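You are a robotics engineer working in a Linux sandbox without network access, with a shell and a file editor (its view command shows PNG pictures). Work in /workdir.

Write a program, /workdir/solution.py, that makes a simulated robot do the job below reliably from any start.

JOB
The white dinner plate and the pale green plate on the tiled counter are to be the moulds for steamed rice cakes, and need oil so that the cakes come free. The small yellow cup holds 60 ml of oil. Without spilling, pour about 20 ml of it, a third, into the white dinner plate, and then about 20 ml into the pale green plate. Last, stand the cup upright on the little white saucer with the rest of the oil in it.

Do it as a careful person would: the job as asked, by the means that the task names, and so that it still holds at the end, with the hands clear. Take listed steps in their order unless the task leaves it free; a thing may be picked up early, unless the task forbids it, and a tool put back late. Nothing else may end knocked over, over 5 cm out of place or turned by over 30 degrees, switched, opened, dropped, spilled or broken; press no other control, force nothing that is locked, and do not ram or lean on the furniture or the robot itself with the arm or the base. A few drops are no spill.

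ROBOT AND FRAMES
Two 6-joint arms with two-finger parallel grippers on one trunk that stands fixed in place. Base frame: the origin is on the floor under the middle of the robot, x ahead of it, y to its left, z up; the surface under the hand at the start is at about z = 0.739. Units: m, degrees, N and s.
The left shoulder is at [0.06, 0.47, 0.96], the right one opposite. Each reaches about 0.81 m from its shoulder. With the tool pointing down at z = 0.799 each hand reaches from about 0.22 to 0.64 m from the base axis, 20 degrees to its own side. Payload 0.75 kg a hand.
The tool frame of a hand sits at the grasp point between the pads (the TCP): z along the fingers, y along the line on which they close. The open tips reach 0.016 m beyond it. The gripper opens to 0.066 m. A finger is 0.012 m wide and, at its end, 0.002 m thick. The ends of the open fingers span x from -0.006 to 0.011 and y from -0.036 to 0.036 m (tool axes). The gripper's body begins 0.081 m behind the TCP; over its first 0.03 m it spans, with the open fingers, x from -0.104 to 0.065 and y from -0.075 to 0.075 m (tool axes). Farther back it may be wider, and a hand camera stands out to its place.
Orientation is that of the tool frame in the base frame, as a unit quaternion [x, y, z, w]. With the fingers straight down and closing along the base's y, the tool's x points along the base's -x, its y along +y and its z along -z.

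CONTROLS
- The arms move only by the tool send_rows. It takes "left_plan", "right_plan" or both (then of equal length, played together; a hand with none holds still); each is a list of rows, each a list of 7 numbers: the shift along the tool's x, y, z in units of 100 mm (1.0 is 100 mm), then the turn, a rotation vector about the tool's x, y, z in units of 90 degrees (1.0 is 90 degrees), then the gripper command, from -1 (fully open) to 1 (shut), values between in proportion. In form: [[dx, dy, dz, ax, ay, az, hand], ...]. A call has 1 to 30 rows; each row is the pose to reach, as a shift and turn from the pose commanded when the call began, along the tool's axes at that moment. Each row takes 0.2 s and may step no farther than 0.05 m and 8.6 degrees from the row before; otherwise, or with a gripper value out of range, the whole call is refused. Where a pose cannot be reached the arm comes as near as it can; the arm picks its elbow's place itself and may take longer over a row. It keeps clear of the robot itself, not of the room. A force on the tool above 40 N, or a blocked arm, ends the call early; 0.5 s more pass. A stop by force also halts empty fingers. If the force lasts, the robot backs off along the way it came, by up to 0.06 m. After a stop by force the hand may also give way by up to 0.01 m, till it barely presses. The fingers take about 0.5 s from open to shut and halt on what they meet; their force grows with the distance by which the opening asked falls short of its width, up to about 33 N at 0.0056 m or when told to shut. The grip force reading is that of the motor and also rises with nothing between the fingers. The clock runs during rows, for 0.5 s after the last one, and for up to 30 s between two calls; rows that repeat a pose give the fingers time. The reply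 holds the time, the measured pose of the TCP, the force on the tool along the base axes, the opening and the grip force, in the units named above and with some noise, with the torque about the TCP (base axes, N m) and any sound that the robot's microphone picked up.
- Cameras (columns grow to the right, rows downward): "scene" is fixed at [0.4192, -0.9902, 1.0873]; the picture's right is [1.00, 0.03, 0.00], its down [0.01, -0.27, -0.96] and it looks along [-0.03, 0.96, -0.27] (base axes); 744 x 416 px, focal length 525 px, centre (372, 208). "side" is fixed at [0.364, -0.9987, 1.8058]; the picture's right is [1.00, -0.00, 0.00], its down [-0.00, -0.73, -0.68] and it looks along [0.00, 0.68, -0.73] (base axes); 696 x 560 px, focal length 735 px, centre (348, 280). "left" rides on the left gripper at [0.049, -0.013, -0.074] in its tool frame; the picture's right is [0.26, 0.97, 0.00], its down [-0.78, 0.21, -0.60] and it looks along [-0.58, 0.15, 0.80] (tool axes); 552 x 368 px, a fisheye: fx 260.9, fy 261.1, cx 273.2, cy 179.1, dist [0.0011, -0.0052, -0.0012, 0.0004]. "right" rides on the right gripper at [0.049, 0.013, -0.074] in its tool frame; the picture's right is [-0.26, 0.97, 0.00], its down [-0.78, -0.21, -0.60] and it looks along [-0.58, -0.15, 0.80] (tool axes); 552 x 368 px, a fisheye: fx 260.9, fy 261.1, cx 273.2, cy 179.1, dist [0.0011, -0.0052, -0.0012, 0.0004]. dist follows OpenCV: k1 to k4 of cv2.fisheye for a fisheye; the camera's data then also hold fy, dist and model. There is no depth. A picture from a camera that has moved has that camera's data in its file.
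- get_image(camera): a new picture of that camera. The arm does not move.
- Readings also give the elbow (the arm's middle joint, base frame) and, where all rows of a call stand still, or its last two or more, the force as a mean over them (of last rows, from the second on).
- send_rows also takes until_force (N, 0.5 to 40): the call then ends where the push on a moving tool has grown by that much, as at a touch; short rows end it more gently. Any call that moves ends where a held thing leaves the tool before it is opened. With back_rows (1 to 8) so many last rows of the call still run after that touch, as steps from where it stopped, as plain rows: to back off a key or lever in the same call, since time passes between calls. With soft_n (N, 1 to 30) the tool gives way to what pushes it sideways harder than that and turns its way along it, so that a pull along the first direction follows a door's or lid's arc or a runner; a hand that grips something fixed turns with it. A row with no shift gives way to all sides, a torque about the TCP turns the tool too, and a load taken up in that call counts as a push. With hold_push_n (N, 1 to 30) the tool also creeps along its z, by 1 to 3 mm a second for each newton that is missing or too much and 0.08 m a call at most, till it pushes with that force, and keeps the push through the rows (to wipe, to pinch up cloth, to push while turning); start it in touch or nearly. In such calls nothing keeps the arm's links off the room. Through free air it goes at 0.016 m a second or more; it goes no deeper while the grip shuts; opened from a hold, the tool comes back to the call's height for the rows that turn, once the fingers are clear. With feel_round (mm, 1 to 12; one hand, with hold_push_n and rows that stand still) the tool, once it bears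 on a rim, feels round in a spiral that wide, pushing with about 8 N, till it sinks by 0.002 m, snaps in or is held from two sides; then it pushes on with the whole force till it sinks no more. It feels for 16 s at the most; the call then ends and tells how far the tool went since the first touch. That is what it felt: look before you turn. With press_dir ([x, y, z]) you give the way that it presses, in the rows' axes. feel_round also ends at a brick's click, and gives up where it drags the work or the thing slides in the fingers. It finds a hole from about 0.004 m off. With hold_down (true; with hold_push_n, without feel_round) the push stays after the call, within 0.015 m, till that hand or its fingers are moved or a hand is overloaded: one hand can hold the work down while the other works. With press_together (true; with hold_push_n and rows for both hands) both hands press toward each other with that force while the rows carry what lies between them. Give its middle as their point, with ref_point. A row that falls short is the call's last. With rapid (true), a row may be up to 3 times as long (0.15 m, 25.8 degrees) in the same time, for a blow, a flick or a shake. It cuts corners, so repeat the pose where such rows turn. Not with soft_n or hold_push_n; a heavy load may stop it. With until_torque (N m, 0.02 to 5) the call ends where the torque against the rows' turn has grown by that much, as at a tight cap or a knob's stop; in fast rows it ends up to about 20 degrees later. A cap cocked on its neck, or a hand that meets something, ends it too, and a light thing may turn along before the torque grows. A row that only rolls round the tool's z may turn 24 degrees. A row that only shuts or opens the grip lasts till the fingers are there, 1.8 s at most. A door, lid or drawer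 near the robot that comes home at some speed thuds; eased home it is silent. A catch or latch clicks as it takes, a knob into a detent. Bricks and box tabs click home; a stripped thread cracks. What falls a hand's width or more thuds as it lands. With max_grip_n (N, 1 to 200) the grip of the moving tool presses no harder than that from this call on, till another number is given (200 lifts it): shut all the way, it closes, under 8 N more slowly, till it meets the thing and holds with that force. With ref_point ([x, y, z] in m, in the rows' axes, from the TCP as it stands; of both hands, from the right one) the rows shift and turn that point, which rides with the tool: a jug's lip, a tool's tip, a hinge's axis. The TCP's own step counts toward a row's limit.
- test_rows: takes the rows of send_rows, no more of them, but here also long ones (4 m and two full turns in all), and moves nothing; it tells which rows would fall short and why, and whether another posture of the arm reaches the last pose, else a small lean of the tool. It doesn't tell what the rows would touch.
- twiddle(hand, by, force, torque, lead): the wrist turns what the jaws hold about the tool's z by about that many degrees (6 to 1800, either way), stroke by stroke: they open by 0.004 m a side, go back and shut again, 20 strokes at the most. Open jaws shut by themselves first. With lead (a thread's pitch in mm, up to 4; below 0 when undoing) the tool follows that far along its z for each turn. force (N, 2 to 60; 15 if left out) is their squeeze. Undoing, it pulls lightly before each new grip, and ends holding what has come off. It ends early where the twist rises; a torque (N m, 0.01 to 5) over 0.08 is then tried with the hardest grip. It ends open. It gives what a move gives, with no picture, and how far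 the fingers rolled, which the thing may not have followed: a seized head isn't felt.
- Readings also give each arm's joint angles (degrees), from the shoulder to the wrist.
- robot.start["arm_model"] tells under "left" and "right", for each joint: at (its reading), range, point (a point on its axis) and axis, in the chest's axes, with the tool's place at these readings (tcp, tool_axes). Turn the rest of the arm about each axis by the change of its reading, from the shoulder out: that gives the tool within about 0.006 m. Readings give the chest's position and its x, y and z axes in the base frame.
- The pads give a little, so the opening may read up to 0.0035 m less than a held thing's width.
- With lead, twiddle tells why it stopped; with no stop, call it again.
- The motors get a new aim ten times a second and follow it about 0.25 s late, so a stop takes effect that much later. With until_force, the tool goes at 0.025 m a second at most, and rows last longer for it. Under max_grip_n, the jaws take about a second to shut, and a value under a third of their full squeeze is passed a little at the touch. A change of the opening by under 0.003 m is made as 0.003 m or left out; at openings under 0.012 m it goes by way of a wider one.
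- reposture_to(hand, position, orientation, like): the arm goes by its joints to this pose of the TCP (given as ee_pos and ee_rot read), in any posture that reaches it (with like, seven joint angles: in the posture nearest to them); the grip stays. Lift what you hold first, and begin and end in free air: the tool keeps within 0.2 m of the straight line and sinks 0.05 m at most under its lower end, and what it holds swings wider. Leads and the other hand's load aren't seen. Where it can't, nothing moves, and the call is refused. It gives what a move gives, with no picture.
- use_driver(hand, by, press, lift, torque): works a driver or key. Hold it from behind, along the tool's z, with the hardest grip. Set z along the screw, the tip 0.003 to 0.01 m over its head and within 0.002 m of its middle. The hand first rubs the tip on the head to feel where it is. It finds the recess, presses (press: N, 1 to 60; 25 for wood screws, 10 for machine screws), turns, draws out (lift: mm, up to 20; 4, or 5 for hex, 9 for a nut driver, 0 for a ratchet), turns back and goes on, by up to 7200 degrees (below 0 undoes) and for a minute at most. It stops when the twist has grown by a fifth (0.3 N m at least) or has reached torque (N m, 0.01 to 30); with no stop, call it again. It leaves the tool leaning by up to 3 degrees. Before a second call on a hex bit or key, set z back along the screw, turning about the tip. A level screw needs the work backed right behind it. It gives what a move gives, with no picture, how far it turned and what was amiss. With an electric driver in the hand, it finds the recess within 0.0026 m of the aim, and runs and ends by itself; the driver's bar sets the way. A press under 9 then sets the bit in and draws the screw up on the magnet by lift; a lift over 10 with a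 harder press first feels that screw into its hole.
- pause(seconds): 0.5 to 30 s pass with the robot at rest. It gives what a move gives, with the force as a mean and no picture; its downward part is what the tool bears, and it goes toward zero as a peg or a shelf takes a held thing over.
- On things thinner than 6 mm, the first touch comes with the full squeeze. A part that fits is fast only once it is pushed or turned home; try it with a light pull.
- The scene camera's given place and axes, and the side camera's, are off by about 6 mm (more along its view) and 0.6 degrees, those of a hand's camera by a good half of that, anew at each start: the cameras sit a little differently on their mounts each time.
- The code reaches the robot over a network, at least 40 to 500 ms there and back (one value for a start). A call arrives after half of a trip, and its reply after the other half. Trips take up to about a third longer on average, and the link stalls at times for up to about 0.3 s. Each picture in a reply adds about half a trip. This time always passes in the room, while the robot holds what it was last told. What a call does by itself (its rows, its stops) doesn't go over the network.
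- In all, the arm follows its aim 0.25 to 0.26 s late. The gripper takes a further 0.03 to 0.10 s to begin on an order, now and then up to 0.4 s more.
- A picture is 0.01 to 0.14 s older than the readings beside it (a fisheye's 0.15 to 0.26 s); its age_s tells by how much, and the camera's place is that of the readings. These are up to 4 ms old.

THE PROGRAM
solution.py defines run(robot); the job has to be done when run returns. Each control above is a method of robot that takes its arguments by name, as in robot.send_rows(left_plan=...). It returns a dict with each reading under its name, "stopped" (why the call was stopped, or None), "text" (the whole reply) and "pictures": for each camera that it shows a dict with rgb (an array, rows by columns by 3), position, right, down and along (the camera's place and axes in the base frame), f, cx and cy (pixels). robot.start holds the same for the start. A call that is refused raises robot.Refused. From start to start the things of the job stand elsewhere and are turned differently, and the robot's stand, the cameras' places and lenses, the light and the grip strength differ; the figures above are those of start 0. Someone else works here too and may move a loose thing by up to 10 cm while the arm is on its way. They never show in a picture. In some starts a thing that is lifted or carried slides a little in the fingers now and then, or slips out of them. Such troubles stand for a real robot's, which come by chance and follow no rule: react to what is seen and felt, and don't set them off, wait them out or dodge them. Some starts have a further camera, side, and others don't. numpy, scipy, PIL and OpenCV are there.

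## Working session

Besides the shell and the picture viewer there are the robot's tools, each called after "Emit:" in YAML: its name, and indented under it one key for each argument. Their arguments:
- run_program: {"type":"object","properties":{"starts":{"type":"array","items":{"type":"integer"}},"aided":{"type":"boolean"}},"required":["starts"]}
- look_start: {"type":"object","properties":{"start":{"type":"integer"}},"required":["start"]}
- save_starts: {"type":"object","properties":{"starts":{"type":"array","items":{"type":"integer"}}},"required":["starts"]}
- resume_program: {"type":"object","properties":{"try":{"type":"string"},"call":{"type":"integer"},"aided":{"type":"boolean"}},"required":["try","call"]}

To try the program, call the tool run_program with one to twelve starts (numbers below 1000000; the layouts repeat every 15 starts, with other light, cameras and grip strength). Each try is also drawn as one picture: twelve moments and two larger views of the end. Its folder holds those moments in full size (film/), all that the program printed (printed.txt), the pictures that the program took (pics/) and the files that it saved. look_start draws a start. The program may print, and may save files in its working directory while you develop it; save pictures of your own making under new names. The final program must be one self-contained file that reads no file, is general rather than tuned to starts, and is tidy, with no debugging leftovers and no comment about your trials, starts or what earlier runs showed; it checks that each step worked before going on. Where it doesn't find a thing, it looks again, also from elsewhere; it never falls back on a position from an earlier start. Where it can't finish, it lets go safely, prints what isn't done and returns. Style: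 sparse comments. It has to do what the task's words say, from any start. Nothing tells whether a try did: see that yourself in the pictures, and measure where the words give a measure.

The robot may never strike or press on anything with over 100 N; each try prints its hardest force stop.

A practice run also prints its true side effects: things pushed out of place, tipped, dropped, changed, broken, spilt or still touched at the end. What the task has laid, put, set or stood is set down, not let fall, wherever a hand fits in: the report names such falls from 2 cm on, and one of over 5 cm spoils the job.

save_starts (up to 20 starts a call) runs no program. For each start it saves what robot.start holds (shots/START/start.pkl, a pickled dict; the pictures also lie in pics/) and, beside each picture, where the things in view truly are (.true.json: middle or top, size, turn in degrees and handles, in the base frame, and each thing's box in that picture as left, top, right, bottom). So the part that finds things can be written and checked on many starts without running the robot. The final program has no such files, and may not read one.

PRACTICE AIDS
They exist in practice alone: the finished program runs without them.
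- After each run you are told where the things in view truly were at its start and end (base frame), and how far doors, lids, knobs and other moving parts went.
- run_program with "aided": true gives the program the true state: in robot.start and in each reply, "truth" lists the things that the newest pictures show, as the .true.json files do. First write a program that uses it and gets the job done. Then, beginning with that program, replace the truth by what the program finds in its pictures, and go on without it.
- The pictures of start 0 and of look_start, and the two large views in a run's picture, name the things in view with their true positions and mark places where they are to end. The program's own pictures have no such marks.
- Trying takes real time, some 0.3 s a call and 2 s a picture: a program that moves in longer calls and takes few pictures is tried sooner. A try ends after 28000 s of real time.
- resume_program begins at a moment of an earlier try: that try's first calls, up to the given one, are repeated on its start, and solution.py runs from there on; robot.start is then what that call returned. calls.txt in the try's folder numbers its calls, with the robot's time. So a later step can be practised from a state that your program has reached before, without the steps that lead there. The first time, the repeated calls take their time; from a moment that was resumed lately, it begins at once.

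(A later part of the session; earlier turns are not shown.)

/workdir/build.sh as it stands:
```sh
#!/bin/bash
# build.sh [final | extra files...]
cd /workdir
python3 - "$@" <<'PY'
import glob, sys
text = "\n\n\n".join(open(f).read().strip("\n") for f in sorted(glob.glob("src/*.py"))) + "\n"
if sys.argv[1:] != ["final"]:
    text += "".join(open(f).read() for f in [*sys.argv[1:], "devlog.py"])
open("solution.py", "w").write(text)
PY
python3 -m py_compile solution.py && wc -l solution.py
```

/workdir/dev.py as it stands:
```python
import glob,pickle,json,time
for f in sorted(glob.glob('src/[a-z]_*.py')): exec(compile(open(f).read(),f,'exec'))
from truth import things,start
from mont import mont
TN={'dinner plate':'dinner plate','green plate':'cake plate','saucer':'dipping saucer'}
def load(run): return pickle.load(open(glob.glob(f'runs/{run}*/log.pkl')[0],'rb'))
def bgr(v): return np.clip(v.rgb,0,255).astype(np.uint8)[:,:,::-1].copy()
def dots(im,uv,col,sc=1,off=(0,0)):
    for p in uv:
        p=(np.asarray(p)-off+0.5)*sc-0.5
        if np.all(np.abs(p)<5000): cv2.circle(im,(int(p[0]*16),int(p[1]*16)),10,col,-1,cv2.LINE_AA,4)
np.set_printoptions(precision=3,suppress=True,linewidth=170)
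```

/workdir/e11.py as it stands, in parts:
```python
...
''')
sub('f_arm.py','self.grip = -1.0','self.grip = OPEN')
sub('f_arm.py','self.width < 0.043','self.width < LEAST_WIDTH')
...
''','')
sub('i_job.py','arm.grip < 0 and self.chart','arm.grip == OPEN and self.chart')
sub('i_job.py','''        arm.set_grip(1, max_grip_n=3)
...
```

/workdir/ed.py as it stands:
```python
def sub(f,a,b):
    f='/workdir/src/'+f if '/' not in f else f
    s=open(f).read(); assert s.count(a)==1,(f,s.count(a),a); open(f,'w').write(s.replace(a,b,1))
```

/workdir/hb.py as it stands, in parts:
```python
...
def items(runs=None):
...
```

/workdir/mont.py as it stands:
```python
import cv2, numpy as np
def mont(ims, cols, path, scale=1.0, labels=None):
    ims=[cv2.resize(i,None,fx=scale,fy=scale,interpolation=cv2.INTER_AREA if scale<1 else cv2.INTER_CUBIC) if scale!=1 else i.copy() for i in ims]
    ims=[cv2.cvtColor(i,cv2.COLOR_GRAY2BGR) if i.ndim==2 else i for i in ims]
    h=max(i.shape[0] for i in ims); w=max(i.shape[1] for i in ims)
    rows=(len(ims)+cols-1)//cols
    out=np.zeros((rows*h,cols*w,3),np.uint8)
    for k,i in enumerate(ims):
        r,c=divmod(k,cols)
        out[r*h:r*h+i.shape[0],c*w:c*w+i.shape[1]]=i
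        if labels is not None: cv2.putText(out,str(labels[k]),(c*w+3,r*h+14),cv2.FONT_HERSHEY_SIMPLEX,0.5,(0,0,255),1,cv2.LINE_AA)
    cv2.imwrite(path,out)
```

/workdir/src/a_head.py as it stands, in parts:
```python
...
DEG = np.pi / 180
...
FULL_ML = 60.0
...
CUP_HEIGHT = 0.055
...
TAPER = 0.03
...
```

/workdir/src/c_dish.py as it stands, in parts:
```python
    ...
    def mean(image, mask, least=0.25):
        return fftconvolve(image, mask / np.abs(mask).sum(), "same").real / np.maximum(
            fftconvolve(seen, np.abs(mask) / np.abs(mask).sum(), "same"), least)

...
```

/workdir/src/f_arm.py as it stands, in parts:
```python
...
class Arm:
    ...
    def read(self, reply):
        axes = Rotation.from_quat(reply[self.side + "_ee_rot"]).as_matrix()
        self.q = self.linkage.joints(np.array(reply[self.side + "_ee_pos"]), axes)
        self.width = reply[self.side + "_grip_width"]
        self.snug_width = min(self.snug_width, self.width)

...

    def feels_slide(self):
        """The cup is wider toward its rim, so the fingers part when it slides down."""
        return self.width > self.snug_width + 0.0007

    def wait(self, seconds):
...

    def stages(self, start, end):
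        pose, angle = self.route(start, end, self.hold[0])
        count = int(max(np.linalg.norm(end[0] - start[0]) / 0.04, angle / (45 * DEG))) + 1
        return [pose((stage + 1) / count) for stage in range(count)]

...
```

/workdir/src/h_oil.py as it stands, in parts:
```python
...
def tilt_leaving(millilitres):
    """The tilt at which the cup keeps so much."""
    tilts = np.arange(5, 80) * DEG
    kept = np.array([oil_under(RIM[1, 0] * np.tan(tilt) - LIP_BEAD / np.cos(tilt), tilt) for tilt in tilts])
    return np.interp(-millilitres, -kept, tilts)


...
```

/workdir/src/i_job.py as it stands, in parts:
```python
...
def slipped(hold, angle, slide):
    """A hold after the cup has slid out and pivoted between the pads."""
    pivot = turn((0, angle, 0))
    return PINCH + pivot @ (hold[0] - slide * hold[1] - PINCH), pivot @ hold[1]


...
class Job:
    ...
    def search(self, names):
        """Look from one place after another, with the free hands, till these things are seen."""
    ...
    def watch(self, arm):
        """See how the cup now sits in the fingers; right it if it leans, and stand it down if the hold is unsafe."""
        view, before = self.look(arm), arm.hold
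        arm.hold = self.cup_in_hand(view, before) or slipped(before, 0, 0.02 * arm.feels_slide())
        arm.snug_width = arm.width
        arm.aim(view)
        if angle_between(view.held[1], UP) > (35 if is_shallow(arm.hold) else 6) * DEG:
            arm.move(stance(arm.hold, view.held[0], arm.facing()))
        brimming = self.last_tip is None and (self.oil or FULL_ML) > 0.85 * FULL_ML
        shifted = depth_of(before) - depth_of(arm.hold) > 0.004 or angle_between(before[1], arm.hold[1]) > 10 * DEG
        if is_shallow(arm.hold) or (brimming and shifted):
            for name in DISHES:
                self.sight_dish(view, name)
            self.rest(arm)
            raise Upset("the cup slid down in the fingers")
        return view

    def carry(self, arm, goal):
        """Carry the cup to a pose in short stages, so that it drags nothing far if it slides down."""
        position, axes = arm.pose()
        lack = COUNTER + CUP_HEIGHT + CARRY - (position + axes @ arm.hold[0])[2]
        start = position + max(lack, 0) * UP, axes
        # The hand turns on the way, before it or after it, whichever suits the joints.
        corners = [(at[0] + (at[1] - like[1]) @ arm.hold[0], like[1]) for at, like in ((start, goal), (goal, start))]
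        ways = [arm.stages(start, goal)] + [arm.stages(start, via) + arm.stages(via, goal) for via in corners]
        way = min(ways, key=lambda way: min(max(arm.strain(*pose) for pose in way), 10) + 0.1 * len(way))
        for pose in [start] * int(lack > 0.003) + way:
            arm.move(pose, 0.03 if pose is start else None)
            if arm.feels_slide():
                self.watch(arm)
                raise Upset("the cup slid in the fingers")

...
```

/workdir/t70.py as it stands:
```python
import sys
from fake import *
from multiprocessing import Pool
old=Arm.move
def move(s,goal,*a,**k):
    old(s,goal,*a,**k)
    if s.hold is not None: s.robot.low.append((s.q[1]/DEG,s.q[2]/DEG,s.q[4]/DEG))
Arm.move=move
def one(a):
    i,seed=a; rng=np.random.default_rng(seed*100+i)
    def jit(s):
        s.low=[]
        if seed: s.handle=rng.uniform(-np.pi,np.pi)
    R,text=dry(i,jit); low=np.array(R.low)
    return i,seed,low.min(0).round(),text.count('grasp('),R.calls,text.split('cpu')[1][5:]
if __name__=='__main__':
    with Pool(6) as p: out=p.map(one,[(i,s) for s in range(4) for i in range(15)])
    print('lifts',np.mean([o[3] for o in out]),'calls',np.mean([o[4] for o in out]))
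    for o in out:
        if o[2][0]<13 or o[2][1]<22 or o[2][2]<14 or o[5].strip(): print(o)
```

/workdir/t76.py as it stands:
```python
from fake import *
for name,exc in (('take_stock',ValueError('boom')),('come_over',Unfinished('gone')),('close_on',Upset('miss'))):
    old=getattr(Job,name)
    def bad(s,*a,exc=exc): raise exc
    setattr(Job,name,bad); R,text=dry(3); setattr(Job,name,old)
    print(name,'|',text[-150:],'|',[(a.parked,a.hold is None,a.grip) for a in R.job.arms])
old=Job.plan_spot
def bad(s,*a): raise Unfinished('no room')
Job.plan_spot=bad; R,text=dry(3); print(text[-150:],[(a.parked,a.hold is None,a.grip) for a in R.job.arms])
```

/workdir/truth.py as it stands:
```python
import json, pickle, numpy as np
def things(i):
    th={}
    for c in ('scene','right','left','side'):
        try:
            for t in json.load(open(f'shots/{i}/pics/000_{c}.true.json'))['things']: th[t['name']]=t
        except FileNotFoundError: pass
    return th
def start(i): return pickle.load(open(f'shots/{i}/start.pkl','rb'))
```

```bash
cd /workdir && cat > t80.py <<'E'
import sys,glob,re,numpy as np,pickle
from dev import *
print([round(tilt_leaving(v)/DEG,1) for v in (62,60,59,57,55,50,40,20)])
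E=[];H=[];S=[]
for d in sorted(x for g in sys.argv[1:] for x in glob.glob(f'runs/{g}_*')):
    L=open(d+'/trace.txt').read().split('\n'); mode=None; first=False; k=0
    for i,l in enumerate(L):
        if 'CLOSE ON' in l: first=True
        if ' pic ' in l and 'watch' in l and first:
            first=False; m=re.search(r'\(\[(\S+), (\S+), (\S+)\]',l)
            if m and float(m.group(3))>.775: H.append(float(m.group(3))*1000-766.7)
        if 'PLAN spot' in l: mode='spot'; k=0
        if mode=='spot' and ' move ' in l:
            k+=1; E.append((k,float(re.findall(r'err \[([^\]]*)\]',l)[0].split()[2])))
        if mode=='spot' and ' pic ' in l:
            mode=None; m=re.search(r'\(\[(\S+), (\S+), (\S+)\]',l)
            if m and float(m.group(3))>.775: S.append(float(m.group(3))*1000-766.7)
E=np.array(E)
for k in range(1,6): e=E[E[:,0]==k,1]; print(k,len(e),e.mean().round(1),e.std().round(1))
for X in (H,S): print(len(X),np.mean(X).round(1),np.std(X).round(1),np.min(X).round(1),np.max(X).round(1))
E
python3 t80.py 032; grep -h -A4 "STOCK oil 5[89]" runs/032_start*/trace.txt | grep move | awk '{print $14}' | tr -d ']' | tr '\n' ' '
```

```text
[np.float64(12.6), np.float64(15.9), np.float64(17.6), np.float64(20.8), np.float64(23.9), np.float64(31.1), np.float64(43.1), np.float64(60.3)]
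1 26 -0.3 0.7
2 26 -0.1 0.8
3 26 -0.4 0.7
4 24 -0.3 0.6
5 24 -0.4 0.7
46 23.7 1.9 20.3 28.3
26 24.3 1.8 21.3 29.3
[0.6 [0.3 [0.1 [0.4 [0.0 [0.0 [0.2 [0.1 [0.3 [0.0 [0.2 [0.0 [0.3 [0.4 [0.4 [-0.0 [0.3 [0.0 [0.1 [0.6 [0.4 [-0.1 [0.4 [0.2 [-0.2 [0.4 [-0.0 [0.8 [0.1 [0.3 [0.3 [0.0 [-0.1 [0.1 [0.4 [0.4 [-0.1 [0.3 [0.2 [0.5 [0.5 [0.2 [0.2 [0.2 [0.2 [-0.3 [0.3 [0.2 [-0.1 [-0.0 [0.1 
```

```bash
cd /workdir && cat > t81.py <<'E'
import sys,glob,re,numpy as np,collections
C=collections.Counter()
for d in sorted(x for g in sys.argv[1:] for x in glob.glob(f'runs/{g}_*')):
    L=open(d+'/trace.txt').read().split('\n'); snug=None; ok=False
    for i,l in enumerate(L):
        if 'CLOSE ON' in l or 'REST' in l or 'SET DOWN' in l or 'TIP' in l: ok=False
        if ' move ' in l:
            w=float(l.split()[-1])
            if ok and w<.06:
                snug=min(snug,w); x=round((w-snug)*1e4); C[x]+=1
                if 3<=x<7: print(d[5:],l.split()[0],x,end='; ')
            if w<.06: last=w
        if ' pic ' in l and 'watch' in l: ok=True; snug=last
print(sorted(C.items()))
E
python3 t81.py 027 028 032; grep -c . runs/029_start120/calls.txt; sed -n 17,40p runs/029_start120/calls.txt | cut -c1-140
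```

```text
[(0, 1248), (1, 6), (8, 1), (10, 1), (12, 1), (13, 1), (15, 1), (16, 2), (17, 1), (18, 1), (19, 1), (20, 2), (26, 1)]
185
17 29.0 s send_rows
18 30.8 s send_rows
19 30.8 s get_image
20 31.1 s get_image
21 31.6 s get_image
22 33.9 s send_rows
23 35.9 s send_rows
24 37.8 s send_rows
25 39.8 s send_rows
26 40.0 s get_image
27 42.8 s send_rows
28 43.9 s send_rows
29 44.0 s get_image
30 44.2 s get_image
31 46.9 s send_rows
32 48.5 s send_rows
33 50.5 s send_rows
34 50.6 s get_image
35 52.2 s send_rows
36 53.8 s send_rows
37 55.7 s send_rows
38 57.9 s send_rows
39 60.4 s send_rows
40 63.2 s send_rows
```

```bash
cd /workdir && cat > e12.py <<'E'
from ed import sub
sub('f_arm.py','''    def feels_slide(self):
        """The cup is wider toward its rim, so the fingers part when it slides down."""
        return self.width > self.snug_width + 0.0007
''','''    def felt_slide(self):
        """How far the cup has slid down: it is wider toward its rim, so the fingers part."""
        return np.clip((self.width - self.snug_width) / (2 * TAPER), 0, 0.025)
''')
sub('f_arm.py','''    def stages(self, start, end):''','''    def stages(self, start, end, stride):''')
sub('f_arm.py','''np.linalg.norm(end[0] - start[0]) / 0.04, angle''','''np.linalg.norm(end[0] - start[0]) / stride, angle''')
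sub('i_job.py','slipped(before, 0, 0.02 * arm.feels_slide())','slipped(before, 0, arm.felt_slide())')
sub('i_job.py','''        """Carry the cup to a pose in short stages, so that it drags nothing far if it slides down."""
''','''        """Carry the cup in stages, each too short to drag it over and spill it if it slides down to the counter."""
        stride = min(0.85 * CUP_HEIGHT * np.sin(tilt_leaving(self.oil or FULL_ML)), 0.04)
''')
sub('i_job.py','''        ways = [arm.stages(start, goal)] + [arm.stages(start, via) + arm.stages(via, goal) for via in corners]
''','''        ways = [arm.stages(start, goal, stride)]
        ways += [arm.stages(start, via, stride) + arm.stages(via, goal, stride) for via in corners]
''')
sub('i_job.py','if arm.feels_slide():','if arm.felt_slide() > 0.0045:')
E
python3 e12.py && grep -n "feels_slide" src/*.py *.py | grep -v "^final_\|^e[0-9]\|^solution" | head; ./build.sh && python3 t70.py 2>&1 | tail -8 | cut -c1-220; python3 t76.py 2>&1 | tail -12 | cut -c1-120; python3 fake.py | cut -c1-200 | head -4
```

```text
1519 solution.py
lifts 3.216666666666667 calls 121.35
take_stock | 000 c0.0) | rows 139 calls 23 bend 57 jump 10 cpu 0.2  Not done: oil in the dinner plate, oil in the green 
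come_over | 000 c0.0) | rows 139 calls 23 bend 57 jump 10 cpu 0.2  Not done: oil in the dinner plate, oil in the green p
close_on | 130 c0.0) | rows 194 calls 35 bend 66 jump 10 cpu 0.8  Not done: oil in the dinner plate, oil in the green pl
l8 o130 c0.0) pour(r f-70 c0.0) | rows 300 calls 59 bend 45 jump 10 cpu 0.4  Not done: oil in the green plate, the cup o
0 grasp(r l0 o-55 c0.0) pour(r f-80 c0.0) set(0.375,0.000 c0.0) grasp(l l0 o-55 c0.0) pour(l f10 c0.0) set(0.390,0.030 c0.0) grasp(r l24 o130 c0.0) set(0.600,-0.124 c0.0) | rows 687 calls 117 bend 35 
1 grasp(r l0 o-55 c0.0) pour(r f-70 c0.0) set(0.375,0.000 c0.0) grasp(l l0 o-55 c0.0) pour(l f20 c0.0) set(0.390,0.060 c0.0) grasp(l l24 o130 c0.0) set(0.507,0.010 c0.0) | rows 644 calls 109 bend 37 j
2 grasp(r l-12 o55 c1.5) pour(r f0 c0.0) set(0.375,0.030 c0.0) grasp(l l0 o-55 c0.0) pour(l f90 c0.0) set(0.390,0.045 c0.0) grasp(l l40 o-130 c0.0) set(0.605,0.049 c0.1) | rows 731 calls 119 bend 22 j
3 grasp(r l8 o130 c0.0) pour(r f-70 c0.0) set(0.375,0.015 c0.0) grasp(l l0 o-55 c0.0) pour(l f70 c0.0) set(0.390,0.030 c0.0) grasp(r l24 o130 c0.0) set(0.613,-0.137 c0.0) | rows 735 calls 132 bend 35 
```

Emit:
run_program:
  starts: [18,25,26,62,63,67,82,83,86,105,116,120]
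  aided: true

```text
start 18: the program ran to its end; ended at 261 s after 160 calls; force stops 0; side effects: none; picture: runs/033_start18/film.png
truly, at the start (base frame, m): small cup middle [0.398, 0.016, 0.767], turned -11.0 degrees; dinner plate middle [0.448, -0.342, 0.749], turned 66.0 degrees; cake plate middle [0.451, 0.213, 0.75], turned 9.0 degrees; dipping saucer middle [0.621, -0.14, 0.75], turned -78.0 degrees; dish rag middle [0.692, -0.372, 0.763], its own corners [[0.717, -0.283, 0.742], [0.711, -0.419, 0.742], [0.731, -0.432, 0.844], [0.581, -0.3, 0.743]], 43% lying open; steel dipper middle [0.752, -0.188, 1.262], turned 0.0 degrees; hand towel middle [0.762, -0.281, 1.187], its own corners [[0.739, -0.235, 1.139], [0.756, -0.346, 1.051], [0.766, -0.278, 1.367], [0.781, -0.236, 1.13]], 19% lying open; plastic colander middle [0.666, 0.17, 0.774], turned -90.0 degrees; bag of garlic middle [0.689, 0.272, 1.16], turned -90.0 degrees; round serving tray middle [0.77, -0.577, 0.99], turned -90.0 degrees; kitchen tap spout middle [0.686, -0.66, 0.976], turned to 0.0 degrees (shut -45.0, open 25.0)
truly, at the end (base frame, m): small cup middle [0.634, -0.142, 0.776], turned -23.0 degrees; dinner plate middle [0.448, -0.342, 0.749], turned 66.0 degrees; cake plate middle [0.451, 0.213, 0.75], turned 9.0 degrees; dipping saucer middle [0.625, -0.14, 0.75], turned -78.0 degrees; rice bowl middle [0.562, 0.425, 0.765], turned -60.0 degrees; bag of garlic middle [0.689, 0.272, 1.16], turned -90.0 degrees; seasoning tub middle [0.62, 0.395, 1.331], turned -90.0 degrees; infrared hob dial middle [0.41, 0.649, 0.769], turned to 0.0 degrees (shut 0.0, open 180.0); glass pot lid middle [0.695, 0.478, 0.843], turned -90.0 degrees; dish rag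 middle [0.692, -0.372, 0.763], its own corners [[0.717, -0.283, 0.742], [0.711, -0.419, 0.742], [0.731, -0.432, 0.844], [0.581, -0.3, 0.743]], 43% lying open; plastic colander middle [0.666, 0.17, 0.774], turned -90.0 degrees; small steel pot middle [0.695, 0.478, 0.78], turned -55.0 degrees; hand towel middle [0.762, -0.281, 1.187], its own corners [[0.739, -0.235, 1.139], [0.756, -0.346, 1.051], [0.766, -0.278, 1.367], [0.781, -0.236, 1.13]], 19% lying open; kitchen tap spout middle [0.686, -0.66, 0.976], turned to 0.0 degrees (shut -45.0, open 25.0); steel dipper middle [0.752, -0.188, 1.262], turned 0.0 degrees
truly, parts that move: kitchen tap spout turns from -45 (shut) to 25 (open) degrees: 0 at the start, 0 to 0 on the way, 0 at the end; infrared hob dial turns from 0 (shut) to 180 (open) degrees: 0 at the start, 0 to 0 on the way, 0 at the end; kitchen tap lever turns from 0 (shut) to 50 (open) degrees: 0 at the start, 0 to 0 on the way, 0 at the end
poured {'dinner plate': 19.6, 'green plate': 20.0} left 19.3 t 261.0 real 1274 []

start 25: the program ran to its end; ended at 337 s after 180 calls; force stops 0; side effects: none; picture: runs/033_start25/film.png
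truly, at the start (base frame, m): small cup middle [0.418, 0.035, 0.767], turned -17.0 degrees; dinner plate middle [0.407, -0.204, 0.749], turned -26.0 degrees; cake plate middle [0.418, 0.261, 0.75], turned 167.0 degrees; dipping saucer middle [0.587, 0.091, 0.75], turned 84.0 degrees; bag of garlic middle [0.689, 0.422, 1.16], turned -90.0 degrees; hand towel middle [0.766, 0.235, 1.158], its own corners [[0.751, 0.3, 1.059], [0.764, 0.168, 1.107], [0.775, 0.178, 1.069], [0.785, 0.296, 1.107]], 17% lying open; plastic colander middle [0.666, 0.32, 0.774], turned -90.0 degrees
truly, at the end (base frame, m): small cup middle [0.593, 0.078, 0.776], turned -84.0 degrees; dinner plate middle [0.407, -0.204, 0.749], turned -26.0 degrees; cake plate middle [0.418, 0.261, 0.75], turned 167.0 degrees; dipping saucer middle [0.59, 0.087, 0.75], turned 83.0 degrees; bag of garlic middle [0.689, 0.422, 1.16], turned -90.0 degrees; kitchen tap spout middle [0.686, -0.51, 0.976], turned to 0.0 degrees (shut -45.0, open 25.0); plastic colander middle [0.666, 0.32, 0.774], turned -90.0 degrees; rice bowl middle [0.562, 0.575, 0.765], turned -60.0 degrees; kitchen tap lever middle [0.679, -0.477, 0.788], turned to 0.0 degrees (shut 0.0, open 50.0); round serving tray middle [0.77, -0.427, 0.99], turned -90.0 degrees; seasoning tub middle [0.62, 0.545, 1.331], turned -90.0 degrees; hand towel middle [0.766, 0.235, 1.158], its own corners [[0.751, 0.3, 1.059], [0.764, 0.168, 1.107], [0.775, 0.178, 1.069], [0.785, 0.296, 1.107]], 17% lying open; dish rag middle [0.692, -0.221, 0.763], its own corners [[0.717, -0.133, 0.742], [0.711, -0.269, 0.742], [0.732, -0.281, 0.844], [0.581, -0.15, 0.743]], 43% lying open
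truly, parts that move: kitchen tap spout turns from -45 (shut) to 25 (open) degrees: 0 at the start, 0 to 0 on the way, 0 at the end; kitchen tap lever turns from 0 (shut) to 50 (open) degrees: 0 at the start, 0 to 0 on the way, 0 at the end
poured {'dinner plate': 20.0, 'green plate': 18.6} left 21.0 t 337.1 real 1564 ["EXC come_over Upset('the cup slid down in the fingers')"]

start 26: the program ran to its end; ended at 290 s after 179 calls; force stops 0; side effects: none; picture: runs/033_start26/film.png
truly, at the start (base frame, m): small cup middle [0.446, -0.022, 0.767], turned -98.0 degrees; dinner plate middle [0.421, -0.263, 0.749], turned 77.0 degrees; cake plate middle [0.393, 0.226, 0.75], turned 143.0 degrees; dipping saucer middle [0.612, -0.154, 0.75], turned 91.0 degrees; bag of garlic middle [0.689, 0.322, 1.16], turned -90.0 degrees; steel dipper middle [0.752, -0.138, 1.262], turned 0.0 degrees; plastic colander middle [0.666, 0.22, 0.774], turned -90.0 degrees; hand towel middle [0.766, 0.135, 1.158], its own corners [[0.751, 0.199, 1.059], [0.764, 0.067, 1.107], [0.775, 0.078, 1.069], [0.785, 0.195, 1.107]], 17% lying open
truly, at the end (base frame, m): small cup middle [0.623, -0.157, 0.777], turned -22.0 degrees; dinner plate middle [0.421, -0.263, 0.749], turned 77.0 degrees; cake plate middle [0.393, 0.226, 0.75], turned 143.0 degrees; dipping saucer middle [0.614, -0.154, 0.75], turned 93.0 degrees; bag of garlic middle [0.689, 0.322, 1.16], turned -90.0 degrees; rice bowl middle [0.562, 0.475, 0.765], turned -60.0 degrees; kitchen tap spout middle [0.686, -0.61, 0.976], turned to 0.0 degrees (shut -45.0, open 25.0); dish rag middle [0.692, -0.322, 0.763], its own corners [[0.717, -0.233, 0.742], [0.711, -0.369, 0.742], [0.731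, -0.382, 0.844], [0.581, -0.25, 0.743]], 43% lying open; plastic colander middle [0.666, 0.22, 0.774], turned -90.0 degrees; glass pot lid middle [0.695, 0.528, 0.843], turned -90.0 degrees; round serving tray middle [0.77, -0.527, 0.99], turned -90.0 degrees; infrared hob dial middle [0.41, 0.699, 0.769], turned to 0.0 degrees (shut 0.0, open 180.0); hand towel middle [0.762, -0.231, 1.187], its own corners [[0.739, -0.185, 1.139], [0.756, -0.296, 1.051], [0.766, -0.228, 1.367], [0.781, -0.186, 1.13]], 19% lying open; kitchen tap lever middle [0.679, -0.577, 0.788], turned to 0.0 degrees (shut 0.0, open 50.0); small steel pot middle [0.695, 0.528, 0.78], turned -55.0 degrees; steel dipper middle [0.752, -0.138, 1.262], turned 0.0 degrees
truly, parts that move: kitchen tap spout turns from -45 (shut) to 25 (open) degrees: 0 at the start, 0 to 0 on the way, 0 at the end; kitchen tap lever turns from 0 (shut) to 50 (open) degrees: 0 at the start, 0 to 0 on the way, 0 at the end; infrared hob dial turns from 0 (shut) to 180 (open) degrees: 0 at the start, 0 to 0 on the way, 0 at the end
poured {'dinner plate': 20.1, 'green plate': 18.4} left 20.9 t 289.9 real 1421 ["EXC come_over Upset('the cup slid down in the fingers')"]

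start 62: the program ran to its end; ended at 358 s after 212 calls; force stops 0; side effects: none; picture: runs/033_start62/film.png
truly, at the start (base frame, m): small cup middle [0.353, 0.077, 0.767], turned 161.0 degrees; dinner plate middle [0.409, -0.139, 0.749], turned -173.0 degrees; cake plate middle [0.393, 0.28, 0.75], turned -117.0 degrees; dipping saucer middle [0.613, 0.052, 0.75], turned 10.0 degrees
truly, at the end (base frame, m): small cup middle [0.617, 0.04, 0.776], turned -89.0 degrees; dinner plate middle [0.409, -0.139, 0.749], turned -173.0 degrees; cake plate middle [0.393, 0.28, 0.75], turned -117.0 degrees; dipping saucer middle [0.615, 0.05, 0.75], turned 8.0 degrees; bag of garlic middle [0.689, 0.422, 1.16], turned -90.0 degrees; kitchen tap spout middle [0.686, -0.51, 0.976], turned to 0.0 degrees (shut -45.0, open 25.0); plastic colander middle [0.666, 0.32, 0.774], turned -90.0 degrees; rice bowl middle [0.562, 0.575, 0.765], turned -60.0 degrees; kitchen tap lever middle [0.679, -0.477, 0.788], turned to 0.0 degrees (shut 0.0, open 50.0); round serving tray middle [0.77, -0.427, 0.99], turned -90.0 degrees; hand towel middle [0.766, 0.235, 1.158], its own corners [[0.751, 0.3, 1.059], [0.764, 0.168, 1.107], [0.775, 0.178, 1.069], [0.785, 0.296, 1.107]], 17% lying open; dish rag middle [0.692, -0.221, 0.763], its own corners [[0.717, -0.133, 0.742], [0.711, -0.269, 0.742], [0.732, -0.281, 0.844], [0.581, -0.15, 0.743]], 43% lying open
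truly, parts that move: kitchen tap spout turns from -45 (shut) to 25 (open) degrees: 0 at the start, 0 to 0 on the way, 0 at the end; kitchen tap lever turns from 0 (shut) to 50 (open) degrees: 0 at the start, 0 to 0 on the way, 0 at the end
poured {'dinner plate': 19.7, 'green plate': 18.9} left 19.9 t 358.0 real 1988 ["EXC close_on Upset('the cup slid down in the fingers')"]

start 63: the program ran to its end; ended at 288 s after 161 calls; force stops 0; side effects: none; picture: runs/033_start63/film.png
truly, at the start (base frame, m): small cup middle [0.398, 0.016, 0.767], turned -11.0 degrees; dinner plate middle [0.448, -0.342, 0.749], turned 66.0 degrees; cake plate middle [0.451, 0.213, 0.75], turned 9.0 degrees; dipping saucer middle [0.621, -0.14, 0.75], turned -78.0 degrees; bag of garlic middle [0.689, 0.272, 1.16], turned -90.0 degrees; plastic colander middle [0.666, 0.17, 0.774], turned -90.0 degrees; steel dipper middle [0.752, -0.188, 1.262], turned 0.0 degrees
truly, at the end (base frame, m): small cup middle [0.632, -0.143, 0.776], turned -23.0 degrees; dinner plate middle [0.448, -0.342, 0.749], turned 66.0 degrees; cake plate middle [0.451, 0.213, 0.75], turned 9.0 degrees; dipping saucer middle [0.624, -0.141, 0.75], turned -75.0 degrees; rice bowl middle [0.562, 0.425, 0.765], turned -60.0 degrees; bag of garlic middle [0.689, 0.272, 1.16], turned -90.0 degrees; seasoning tub middle [0.62, 0.395, 1.331], turned -90.0 degrees; infrared hob dial middle [0.41, 0.649, 0.769], turned to 0.0 degrees (shut 0.0, open 180.0); glass pot lid middle [0.695, 0.478, 0.843], turned -90.0 degrees; dish rag middle [0.692, -0.371, 0.763], its own corners [[0.717, -0.283, 0.742], [0.711, -0.419, 0.742], [0.732, -0.431, 0.844], [0.581, -0.3, 0.743]],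 43% lying open; small steel pot middle [0.695, 0.478, 0.78], turned -55.0 degrees; plastic colander middle [0.666, 0.17, 0.774], turned -90.0 degrees; hand towel middle [0.762, -0.281, 1.187], its own corners [[0.739, -0.235, 1.139], [0.756, -0.346, 1.051], [0.766, -0.278, 1.367], [0.782, -0.236, 1.13]], 19% lying open; kitchen tap spout middle [0.686, -0.66, 0.976], turned to 0.0 degrees (shut -45.0, open 25.0); steel dipper middle [0.752, -0.188, 1.262], turned 0.0 degrees
truly, parts that move: kitchen tap spout turns from -45 (shut) to 25 (open) degrees: 0 at the start, 0 to 0 on the way, 0 at the end; infrared hob dial turns from 0 (shut) to 180 (open) degrees: 0 at the start, 0 to 0 on the way, 0 at the end; kitchen tap lever turns from 0 (shut) to 50 (open) degrees: 0 at the start, 0 to 0 on the way, 0 at the end
poured {'dinner plate': 19.2, 'green plate': 19.9} left 20.2 t 287.7 real 1329 []

start 67: the program ran to its end; ended at 274 s after 144 calls; force stops 0; side effects: none; picture: runs/033_start67/film.png
truly, at the start (base frame, m): small cup middle [0.418, -0.025, 0.767], turned 64.0 degrees; dinner plate middle [0.436, -0.226, 0.749], turned 153.0 degrees; cake plate middle [0.435, 0.277, 0.75], turned -160.0 degrees; dipping saucer middle [0.538, 0.0, 0.75], turned -36.0 degrees; plastic colander middle [0.666, 0.27, 0.774], turned -90.0 degrees; bag of garlic middle [0.689, 0.372, 1.16], turned -90.0 degrees; dish rag middle [0.692, -0.272, 0.763], its own corners [[0.717, -0.183, 0.742], [0.711, -0.319, 0.742], [0.731, -0.332, 0.844], [0.581, -0.2, 0.743]], 43% lying open; steel dipper middle [0.752, -0.088, 1.262], turned 0.0 degrees; hand towel middle [0.766, 0.185, 1.158], its own corners [[0.751, 0.249, 1.059], [0.764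, 0.117, 1.107], [0.775, 0.128, 1.069], [0.785, 0.245, 1.107]], 17% lying open; hand towel middle [0.762, -0.181, 1.187], its own corners [[0.739, -0.135, 1.139], [0.756, -0.246, 1.051], [0.766, -0.178, 1.367], [0.782, -0.136, 1.13]], 19% lying open
truly, at the end (base frame, m): small cup middle [0.541, -0.012, 0.776], turned -91.0 degrees; dinner plate middle [0.436, -0.226, 0.749], turned 153.0 degrees; cake plate middle [0.435, 0.277, 0.75], turned -160.0 degrees; dipping saucer middle [0.539, -0.003, 0.75], turned -36.0 degrees; bag of garlic middle [0.689, 0.372, 1.16], turned -90.0 degrees; rice bowl middle [0.562, 0.525, 0.765], turned -60.0 degrees; kitchen tap spout middle [0.686, -0.56, 0.976], turned to 0.0 degrees (shut -45.0, open 25.0); plastic colander middle [0.666, 0.27, 0.774], turned -90.0 degrees; seasoning tub middle [0.62, 0.495, 1.331], turned -90.0 degrees; round serving tray middle [0.77, -0.477, 0.99], turned -90.0 degrees; kitchen tap lever middle [0.679, -0.527, 0.788], turned to 0.0 degrees (shut 0.0, open 50.0); dish rag middle [0.692, -0.272, 0.763], its own corners [[0.717, -0.183, 0.742], [0.711, -0.319, 0.742], [0.731, -0.332, 0.844], [0.581, -0.2, 0.743]], 43% lying open; glass pot lid middle [0.695, 0.578, 0.843], turned -90.0 degrees; hand towel middle [0.766, 0.185, 1.158], its own corners [[0.751, 0.249, 1.059], [0.764, 0.117, 1.107], [0.775, 0.128, 1.069], [0.785, 0.245, 1.107]], 17% lying open
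truly, parts that move: kitchen tap lever turns from 0 (shut) to 50 (open) degrees: 0 at the start, 0 to 0 on the way, 0 at the end; kitchen tap spout turns from -45 (shut) to 25 (open) degrees: 0 at the start, 0 to 0 on the way, 0 at the end
poured {'dinner plate': 20.3, 'green plate': 19.4} left 19.9 t 273.9 real 1431 []

start 82: the program ran to its end; ended at 256 s after 140 calls; force stops 0; side effects: none; picture: runs/033_start82/film.png
truly, at the start (base frame, m): small cup middle [0.418, -0.025, 0.767], turned 64.0 degrees; dinner plate middle [0.436, -0.226, 0.749], turned 153.0 degrees; cake plate middle [0.435, 0.277, 0.75], turned -160.0 degrees; dipping saucer middle [0.538, 0.0, 0.75], turned -36.0 degrees; plastic colander middle [0.666, 0.27, 0.774], turned -90.0 degrees; bag of garlic middle [0.689, 0.372, 1.16], turned -90.0 degrees; dish rag middle [0.692, -0.272, 0.763], its own corners [[0.717, -0.183, 0.742], [0.711, -0.319, 0.742], [0.731, -0.332, 0.844], [0.581, -0.2, 0.743]], 43% lying open; steel dipper middle [0.752, -0.088, 1.262], turned 0.0 degrees; hand towel middle [0.766, 0.185, 1.158], its own corners [[0.751, 0.249, 1.059], [0.764, 0.117, 1.107], [0.775, 0.128, 1.069], [0.785, 0.245, 1.107]], 17% lying open; hand towel middle [0.762, -0.181, 1.187], its own corners [[0.739, -0.135, 1.139], [0.756, -0.246, 1.051], [0.766, -0.178, 1.367], [0.782, -0.136, 1.13]], 19% lying open
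truly, at the end (base frame, m): small cup middle [0.552, -0.001, 0.775], turned 12.0 degrees; dinner plate middle [0.436, -0.226, 0.749], turned 153.0 degrees; cake plate middle [0.435, 0.277, 0.75], turned -160.0 degrees; dipping saucer middle [0.542, -0.002, 0.75], turned -36.0 degrees; bag of garlic middle [0.689, 0.372, 1.16], turned -90.0 degrees; rice bowl middle [0.562, 0.525, 0.765], turned -60.0 degrees; kitchen tap spout middle [0.686, -0.56, 0.976], turned to 0.0 degrees (shut -45.0, open 25.0); plastic colander middle [0.666, 0.27, 0.774], turned -90.0 degrees; round serving tray middle [0.77, -0.477, 0.99], turned -90.0 degrees; kitchen tap lever middle [0.679, -0.527, 0.788], turned to 0.0 degrees (shut 0.0, open 50.0); dish rag middle [0.692, -0.272, 0.763], its own corners [[0.717, -0.183, 0.742], [0.711, -0.319, 0.742], [0.731, -0.332, 0.844], [0.581, -0.2, 0.743]], 43% lying open; glass pot lid middle [0.695, 0.578, 0.843], turned -90.0 degrees
truly, parts that move: kitchen tap spout turns from -45 (shut) to 25 (open) degrees: 0 at the start, 0 to 0 on the way, 0 at the end; kitchen tap lever turns from 0 (shut) to 50 (open) degrees: 0 at the start, 0 to 0 on the way, 0 at the end
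poured {'dinner plate': 20.4, 'green plate': 19.2} left 20.6 t 255.9 real 1323 []

start 83: the program ran to its end; ended at 403 s after 199 calls; force stops 0; side effects: none; picture: runs/033_start83/film.png
truly, at the start (base frame, m): small cup middle [0.409, -0.042, 0.767], turned 118.0 degrees; dinner plate middle [0.423, -0.271, 0.749], turned 59.0 degrees; cake plate middle [0.367, 0.127, 0.75], turned 82.0 degrees; dipping saucer middle [0.58, -0.016, 0.75], turned -153.0 degrees; dish rag middle [0.692, -0.272, 0.763], its own corners [[0.717, -0.183, 0.742], [0.711, -0.319, 0.742], [0.731, -0.332, 0.844], [0.581, -0.2, 0.743]], 43% lying open; steel dipper middle [0.752, -0.088, 1.262], turned 0.0 degrees; hand towel middle [0.762, -0.181, 1.187], its own corners [[0.739, -0.135, 1.139], [0.756, -0.246, 1.051], [0.766, -0.178, 1.367], [0.782, -0.136, 1.13]], 19% lying open; plastic colander middle [0.666, 0.27, 0.774], turned -90.0 degrees
truly, at the end (base frame, m): small cup middle [0.59, -0.018, 0.775], turned -22.0 degrees; dinner plate middle [0.423, -0.271, 0.749], turned 59.0 degrees; cake plate middle [0.367, 0.127, 0.75], turned 82.0 degrees; dipping saucer middle [0.58, -0.016, 0.75], turned -153.0 degrees; bag of garlic middle [0.689, 0.372, 1.16], turned -90.0 degrees; rice bowl middle [0.562, 0.525, 0.765], turned -60.0 degrees; kitchen tap spout middle [0.686, -0.56, 0.976], turned to 0.0 degrees (shut -45.0, open 25.0); plastic colander middle [0.666, 0.27, 0.774], turned -90.0 degrees; round serving tray middle [0.77, -0.477, 0.99], turned -90.0 degrees; kitchen tap lever middle [0.679, -0.527, 0.788], turned to 0.0 degrees (shut 0.0, open 50.0); dish rag middle [0.692, -0.272, 0.763], its own corners [[0.717, -0.183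, 0.742], [0.711, -0.319, 0.742], [0.731, -0.332, 0.844], [0.581, -0.2, 0.743]], 43% lying open; glass pot lid middle [0.695, 0.578, 0.843], turned -90.0 degrees; hand towel middle [0.766, 0.185, 1.158], its own corners [[0.751, 0.249, 1.059], [0.764, 0.117, 1.107], [0.775, 0.128, 1.069], [0.785, 0.245, 1.107]], 17% lying open
truly, parts that move: kitchen tap spout turns from -45 (shut) to 25 (open) degrees: 0 at the start, 0 to 0 on the way, 0 at the end; kitchen tap lever turns from 0 (shut) to 50 (open) degrees: 0 at the start, 0 to 0 on the way, 0 at the end
poured {'dinner plate': 20.9, 'green plate': 18.4} left 20.3 t 402.7 real 1877 ["EXC close_on Upset('the cup slid down in the fingers')", "EXC come_over Upset('the cup slid down in the fingers')"]

start 86: the program ran to its end; ended at 345 s after 193 calls; force stops 0; side effects: none; picture: runs/033_start86/film.png
truly, at the start (base frame, m): small cup middle [0.446, -0.022, 0.767], turned -98.0 degrees; dinner plate middle [0.421, -0.263, 0.749], turned 77.0 degrees; cake plate middle [0.393, 0.226, 0.75], turned 143.0 degrees; dipping saucer middle [0.612, -0.154, 0.75], turned 91.0 degrees; steel dipper middle [0.752, -0.138, 1.262], turned 0.0 degrees
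truly, at the end (base frame, m): small cup middle [0.625, -0.154, 0.777], turned -15.0 degrees; dinner plate middle [0.421, -0.263, 0.749], turned 77.0 degrees; cake plate middle [0.393, 0.226, 0.75], turned 143.0 degrees; dipping saucer middle [0.613, -0.154, 0.75], turned 91.0 degrees; bag of garlic middle [0.689, 0.322, 1.16], turned -90.0 degrees; rice bowl middle [0.562, 0.475, 0.765], turned -60.0 degrees; kitchen tap spout middle [0.686, -0.61, 0.976], turned to 0.0 degrees (shut -45.0, open 25.0); seasoning tub middle [0.62, 0.445, 1.331], turned -90.0 degrees; dish rag middle [0.692, -0.322, 0.763], its own corners [[0.717, -0.233, 0.742], [0.711, -0.369, 0.742], [0.731, -0.382, 0.844], [0.581, -0.25, 0.743]], 43% lying open; plastic colander middle [0.666, 0.22, 0.774], turned -90.0 degrees; glass pot lid middle [0.695, 0.528, 0.843], turned -90.0 degrees; infrared hob dial middle [0.41, 0.699, 0.769], turned to 0.0 degrees (shut 0.0, open 180.0); round serving tray middle [0.77, -0.527, 0.99], turned -90.0 degrees; kitchen tap lever middle [0.679, -0.577, 0.788], turned to 0.0 degrees (shut 0.0, open 50.0); hand towel middle [0.762, -0.231, 1.187], its own corners [[0.739, -0.185, 1.139], [0.756, -0.296, 1.051], [0.766, -0.228, 1.367], [0.781, -0.186, 1.13]], 19% lying open; small steel pot middle [0.695, 0.528, 0.78], turned -55.0 degrees
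truly, parts that move: kitchen tap spout turns from -45 (shut) to 25 (open) degrees: 0 at the start, 0 to 0 on the way, 0 at the end; kitchen tap lever turns from 0 (shut) to 50 (open) degrees: 0 at the start, 0 to 0 on the way, 0 at the end; infrared hob dial turns from 0 (shut) to 180 (open) degrees: 0 at the start, 0 to 0 on the way, 0 at the end
poured {'dinner plate': 20.1, 'green plate': 19.1} left 19.8 t 344.5 real 1680 ["EXC close_on Upset('the cup slid down in the fingers')", "EXC close_on Upset('the cup is not between the fingers')"]

start 105: the program ran to its end; ended at 301 s after 150 calls; force stops 0; side effects: none; picture: runs/033_start105/film.png
truly, at the start (base frame, m): small cup middle [0.337, -0.14, 0.767], turned 101.0 degrees; dinner plate middle [0.422, -0.357, 0.749], turned 127.0 degrees; cake plate middle [0.422, 0.204, 0.75], turned -81.0 degrees; dipping saucer middle [0.608, -0.127, 0.75], turned -36.0 degrees; plastic colander middle [0.666, 0.17, 0.774], turned -90.0 degrees; bag of garlic middle [0.689, 0.272, 1.16], turned -90.0 degrees
truly, at the end (base frame, m): small cup middle [0.62, -0.128, 0.776], turned -22.0 degrees; dinner plate middle [0.422, -0.357, 0.749], turned 127.0 degrees; cake plate middle [0.422, 0.204, 0.75], turned -81.0 degrees; dipping saucer middle [0.612, -0.127, 0.75], turned -34.0 degrees; rice bowl middle [0.562, 0.425, 0.765], turned -60.0 degrees; bag of garlic middle [0.689, 0.272, 1.16], turned -90.0 degrees; infrared hob dial middle [0.41, 0.649, 0.769], turned to 0.0 degrees (shut 0.0, open 180.0); glass pot lid middle [0.695, 0.478, 0.843], turned -90.0 degrees; dish rag middle [0.692, -0.372, 0.763], its own corners [[0.717, -0.283, 0.742], [0.711, -0.419, 0.742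], [0.731, -0.432, 0.844], [0.581, -0.3, 0.743]], 43% lying open; small steel pot middle [0.695, 0.478, 0.78], turned -55.0 degrees; plastic colander middle [0.666, 0.17, 0.774], turned -90.0 degrees; hand towel middle [0.762, -0.281, 1.187], its own corners [[0.739, -0.235, 1.139], [0.756, -0.346, 1.051], [0.766, -0.278, 1.367], [0.781, -0.236, 1.13]], 19% lying open; kitchen tap spout middle [0.686, -0.66, 0.976], turned to 0.0 degrees (shut -45.0, open 25.0); steel dipper middle [0.752, -0.188, 1.262], turned 0.0 degrees
truly, parts that move: kitchen tap spout turns from -45 (shut) to 25 (open) degrees: 0 at the start, 0 to 0 on the way, 0 at the end; infrared hob dial turns from 0 (shut) to 180 (open) degrees: 0 at the start, 0 to 0 on the way, 0 at the end; kitchen tap lever turns from 0 (shut) to 50 (open) degrees: 0 at the start, 0 to 0 on the way, 0 at the end
poured {'dinner plate': 20.3, 'green plate': 20.1} left 18.8 t 301.2 real 1554 []

start 116: the program ran to its end; ended at 261 s after 152 calls; force stops 0; side effects: none; picture: runs/033_start116/film.png
truly, at the start (base frame, m): small cup middle [0.446, -0.021, 0.767], turned -98.0 degrees; dinner plate middle [0.421, -0.263, 0.749], turned 77.0 degrees; cake plate middle [0.393, 0.226, 0.75], turned 143.0 degrees; dipping saucer middle [0.612, -0.154, 0.75], turned 91.0 degrees; plastic colander middle [0.666, 0.22, 0.774], turned -90.0 degrees; bag of garlic middle [0.689, 0.322, 1.16], turned -90.0 degrees; steel dipper middle [0.752, -0.138, 1.262], turned 0.0 degrees
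truly, at the end (base frame, m): small cup middle [0.613, -0.141, 0.775], turned 88.0 degrees; dinner plate middle [0.421, -0.263, 0.749], turned 77.0 degrees; cake plate middle [0.393, 0.226, 0.75], turned 143.0 degrees; dipping saucer middle [0.613, -0.151, 0.75], turned 89.0 degrees; bag of garlic middle [0.689, 0.322, 1.16], turned -90.0 degrees; rice bowl middle [0.562, 0.475, 0.765], turned -60.0 degrees; kitchen tap spout middle [0.686, -0.61, 0.976], turned to 0.0 degrees (shut -45.0, open 25.0); dish rag middle [0.692, -0.321, 0.763], its own corners [[0.717, -0.233, 0.742], [0.711, -0.369, 0.742], [0.732, -0.381, 0.844], [0.581, -0.25, 0.743]], 43% lying open; plastic colander middle [0.666, 0.22, 0.774], turned -90.0 degrees; glass pot lid middle [0.695, 0.528, 0.843], turned -90.0 degrees; infrared hob dial middle [0.41, 0.699, 0.769], turned to 0.0 degrees (shut 0.0, open 180.0); round serving tray middle [0.77, -0.527, 0.99], turned -90.0 degrees; kitchen tap lever middle [0.679, -0.577, 0.788], turned to 0.0 degrees (shut 0.0, open 50.0); hand towel middle [0.762, -0.231, 1.187], its own corners [[0.739, -0.185, 1.139], [0.756, -0.296, 1.051], [0.766, -0.228, 1.367], [0.782, -0.186, 1.13]], 19% lying open; small steel pot middle [0.695, 0.528, 0.78], turned -55.0 degrees
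truly, parts that move: infrared hob dial turns from 0 (shut) to 180 (open) degrees: 0 at the start, 0 to 0 on the way, 0 at the end; kitchen tap spout turns from -45 (shut) to 25 (open) degrees: 0 at the start, 0 to 0 on the way, 0 at the end; kitchen tap lever turns from 0 (shut) to 50 (open) degrees: 0 at the start, 0 to 0 on the way, 0 at the end
poured {'dinner plate': 20.0, 'green plate': 19.4} left 19.4 t 261.0 real 1331 []

start 120: the program ran to its end; ended at 295 s after 183 calls; force stops 0; side effects: none; picture: runs/033_start120/film.png
truly, at the start (base frame, m): small cup middle [0.337, -0.14, 0.767], turned 101.0 degrees; dinner plate middle [0.422, -0.357, 0.749], turned 127.0 degrees; cake plate middle [0.422, 0.204, 0.75], turned -81.0 degrees; dipping saucer middle [0.608, -0.127, 0.75], turned -36.0 degrees; hand towel middle [0.762, -0.281, 1.187], its own corners [[0.739, -0.235, 1.139], [0.756, -0.346, 1.051], [0.766, -0.278, 1.367], [0.781, -0.236, 1.13]], 19% lying open; steel dipper middle [0.752, -0.188, 1.262], turned 0.0 degrees; dish rag middle [0.692, -0.372, 0.763], its own corners [[0.717, -0.283, 0.742], [0.711, -0.419, 0.742], [0.731, -0.432, 0.844], [0.581, -0.3, 0.743]], 43% lying open; kitchen tap spout middle [0.686, -0.66, 0.976], turned to 0.0 degrees (shut -45.0, open 25.0); round serving tray middle [0.77, -0.577, 0.99], turned -90.0 degrees; bag of garlic middle [0.689, 0.272, 1.16], turned -90.0 degrees; plastic colander middle [0.666, 0.17, 0.774], turned -90.0 degrees; kitchen tap lever middle [0.679, -0.627, 0.788], turned to 0.0 degrees (shut 0.0, open 50.0); hand towel middle [0.766, 0.085, 1.158], its own corners [[0.751, 0.149, 1.059], [0.764, 0.017, 1.107], [0.775, 0.028, 1.069], [0.785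, 0.145, 1.107]], 17% lying open
truly, at the end (base frame, m): small cup middle [0.62, -0.128, 0.776], turned -22.0 degrees; dinner plate middle [0.422, -0.357, 0.749], turned 127.0 degrees; cake plate middle [0.422, 0.204, 0.75], turned -81.0 degrees; dipping saucer middle [0.612, -0.127, 0.75], turned -38.0 degrees; rice bowl middle [0.562, 0.425, 0.765], turned -60.0 degrees; bag of garlic middle [0.689, 0.272, 1.16], turned -90.0 degrees; infrared hob dial middle [0.41, 0.649, 0.769], turned to 0.0 degrees (shut 0.0, open 180.0); seasoning tub middle [0.62, 0.395, 1.331], turned -90.0 degrees; glass pot lid middle [0.695, 0.478, 0.843], turned -90.0 degrees; dish rag middle [0.692, -0.372, 0.763], its own corners [[0.717, -0.283, 0.742], [0.711, -0.419, 0.742], [0.731, -0.432, 0.844], [0.581, -0.3, 0.743]], 43% lying open; small steel pot middle [0.695, 0.478, 0.78], turned -55.0 degrees; plastic colander middle [0.666, 0.17, 0.774], turned -90.0 degrees; hand towel middle [0.762, -0.281, 1.187], its own corners [[0.739, -0.235, 1.139], [0.756, -0.346, 1.051], [0.766, -0.278, 1.367], [0.781, -0.236, 1.13]], 19% lying open; kitchen tap spout middle [0.686, -0.66, 0.976], turned to 0.0 degrees (shut -45.0, open 25.0); steel dipper middle [0.752, -0.188, 1.262], turned 0.0 degrees
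truly, parts that move: kitchen tap spout turns from -45 (shut) to 25 (open) degrees: 0 at the start, 0 to 0 on the way, 0 at the end; kitchen tap lever turns from 0 (shut) to 50 (open) degrees: 0 at the start, 0 to 0 on the way, 0 at the end; infrared hob dial turns from 0 (shut) to 180 (open) degrees: 0 at the start, 0 to 0 on the way, 0 at the end
poured {'dinner plate': 20.0, 'green plate': 19.1} left 20.6 t 294.7 real 1581 ["EXC close_on Upset('the cup slid down in the fingers')", "EXC come_over Upset('the cup slid in the fingers')"]
```

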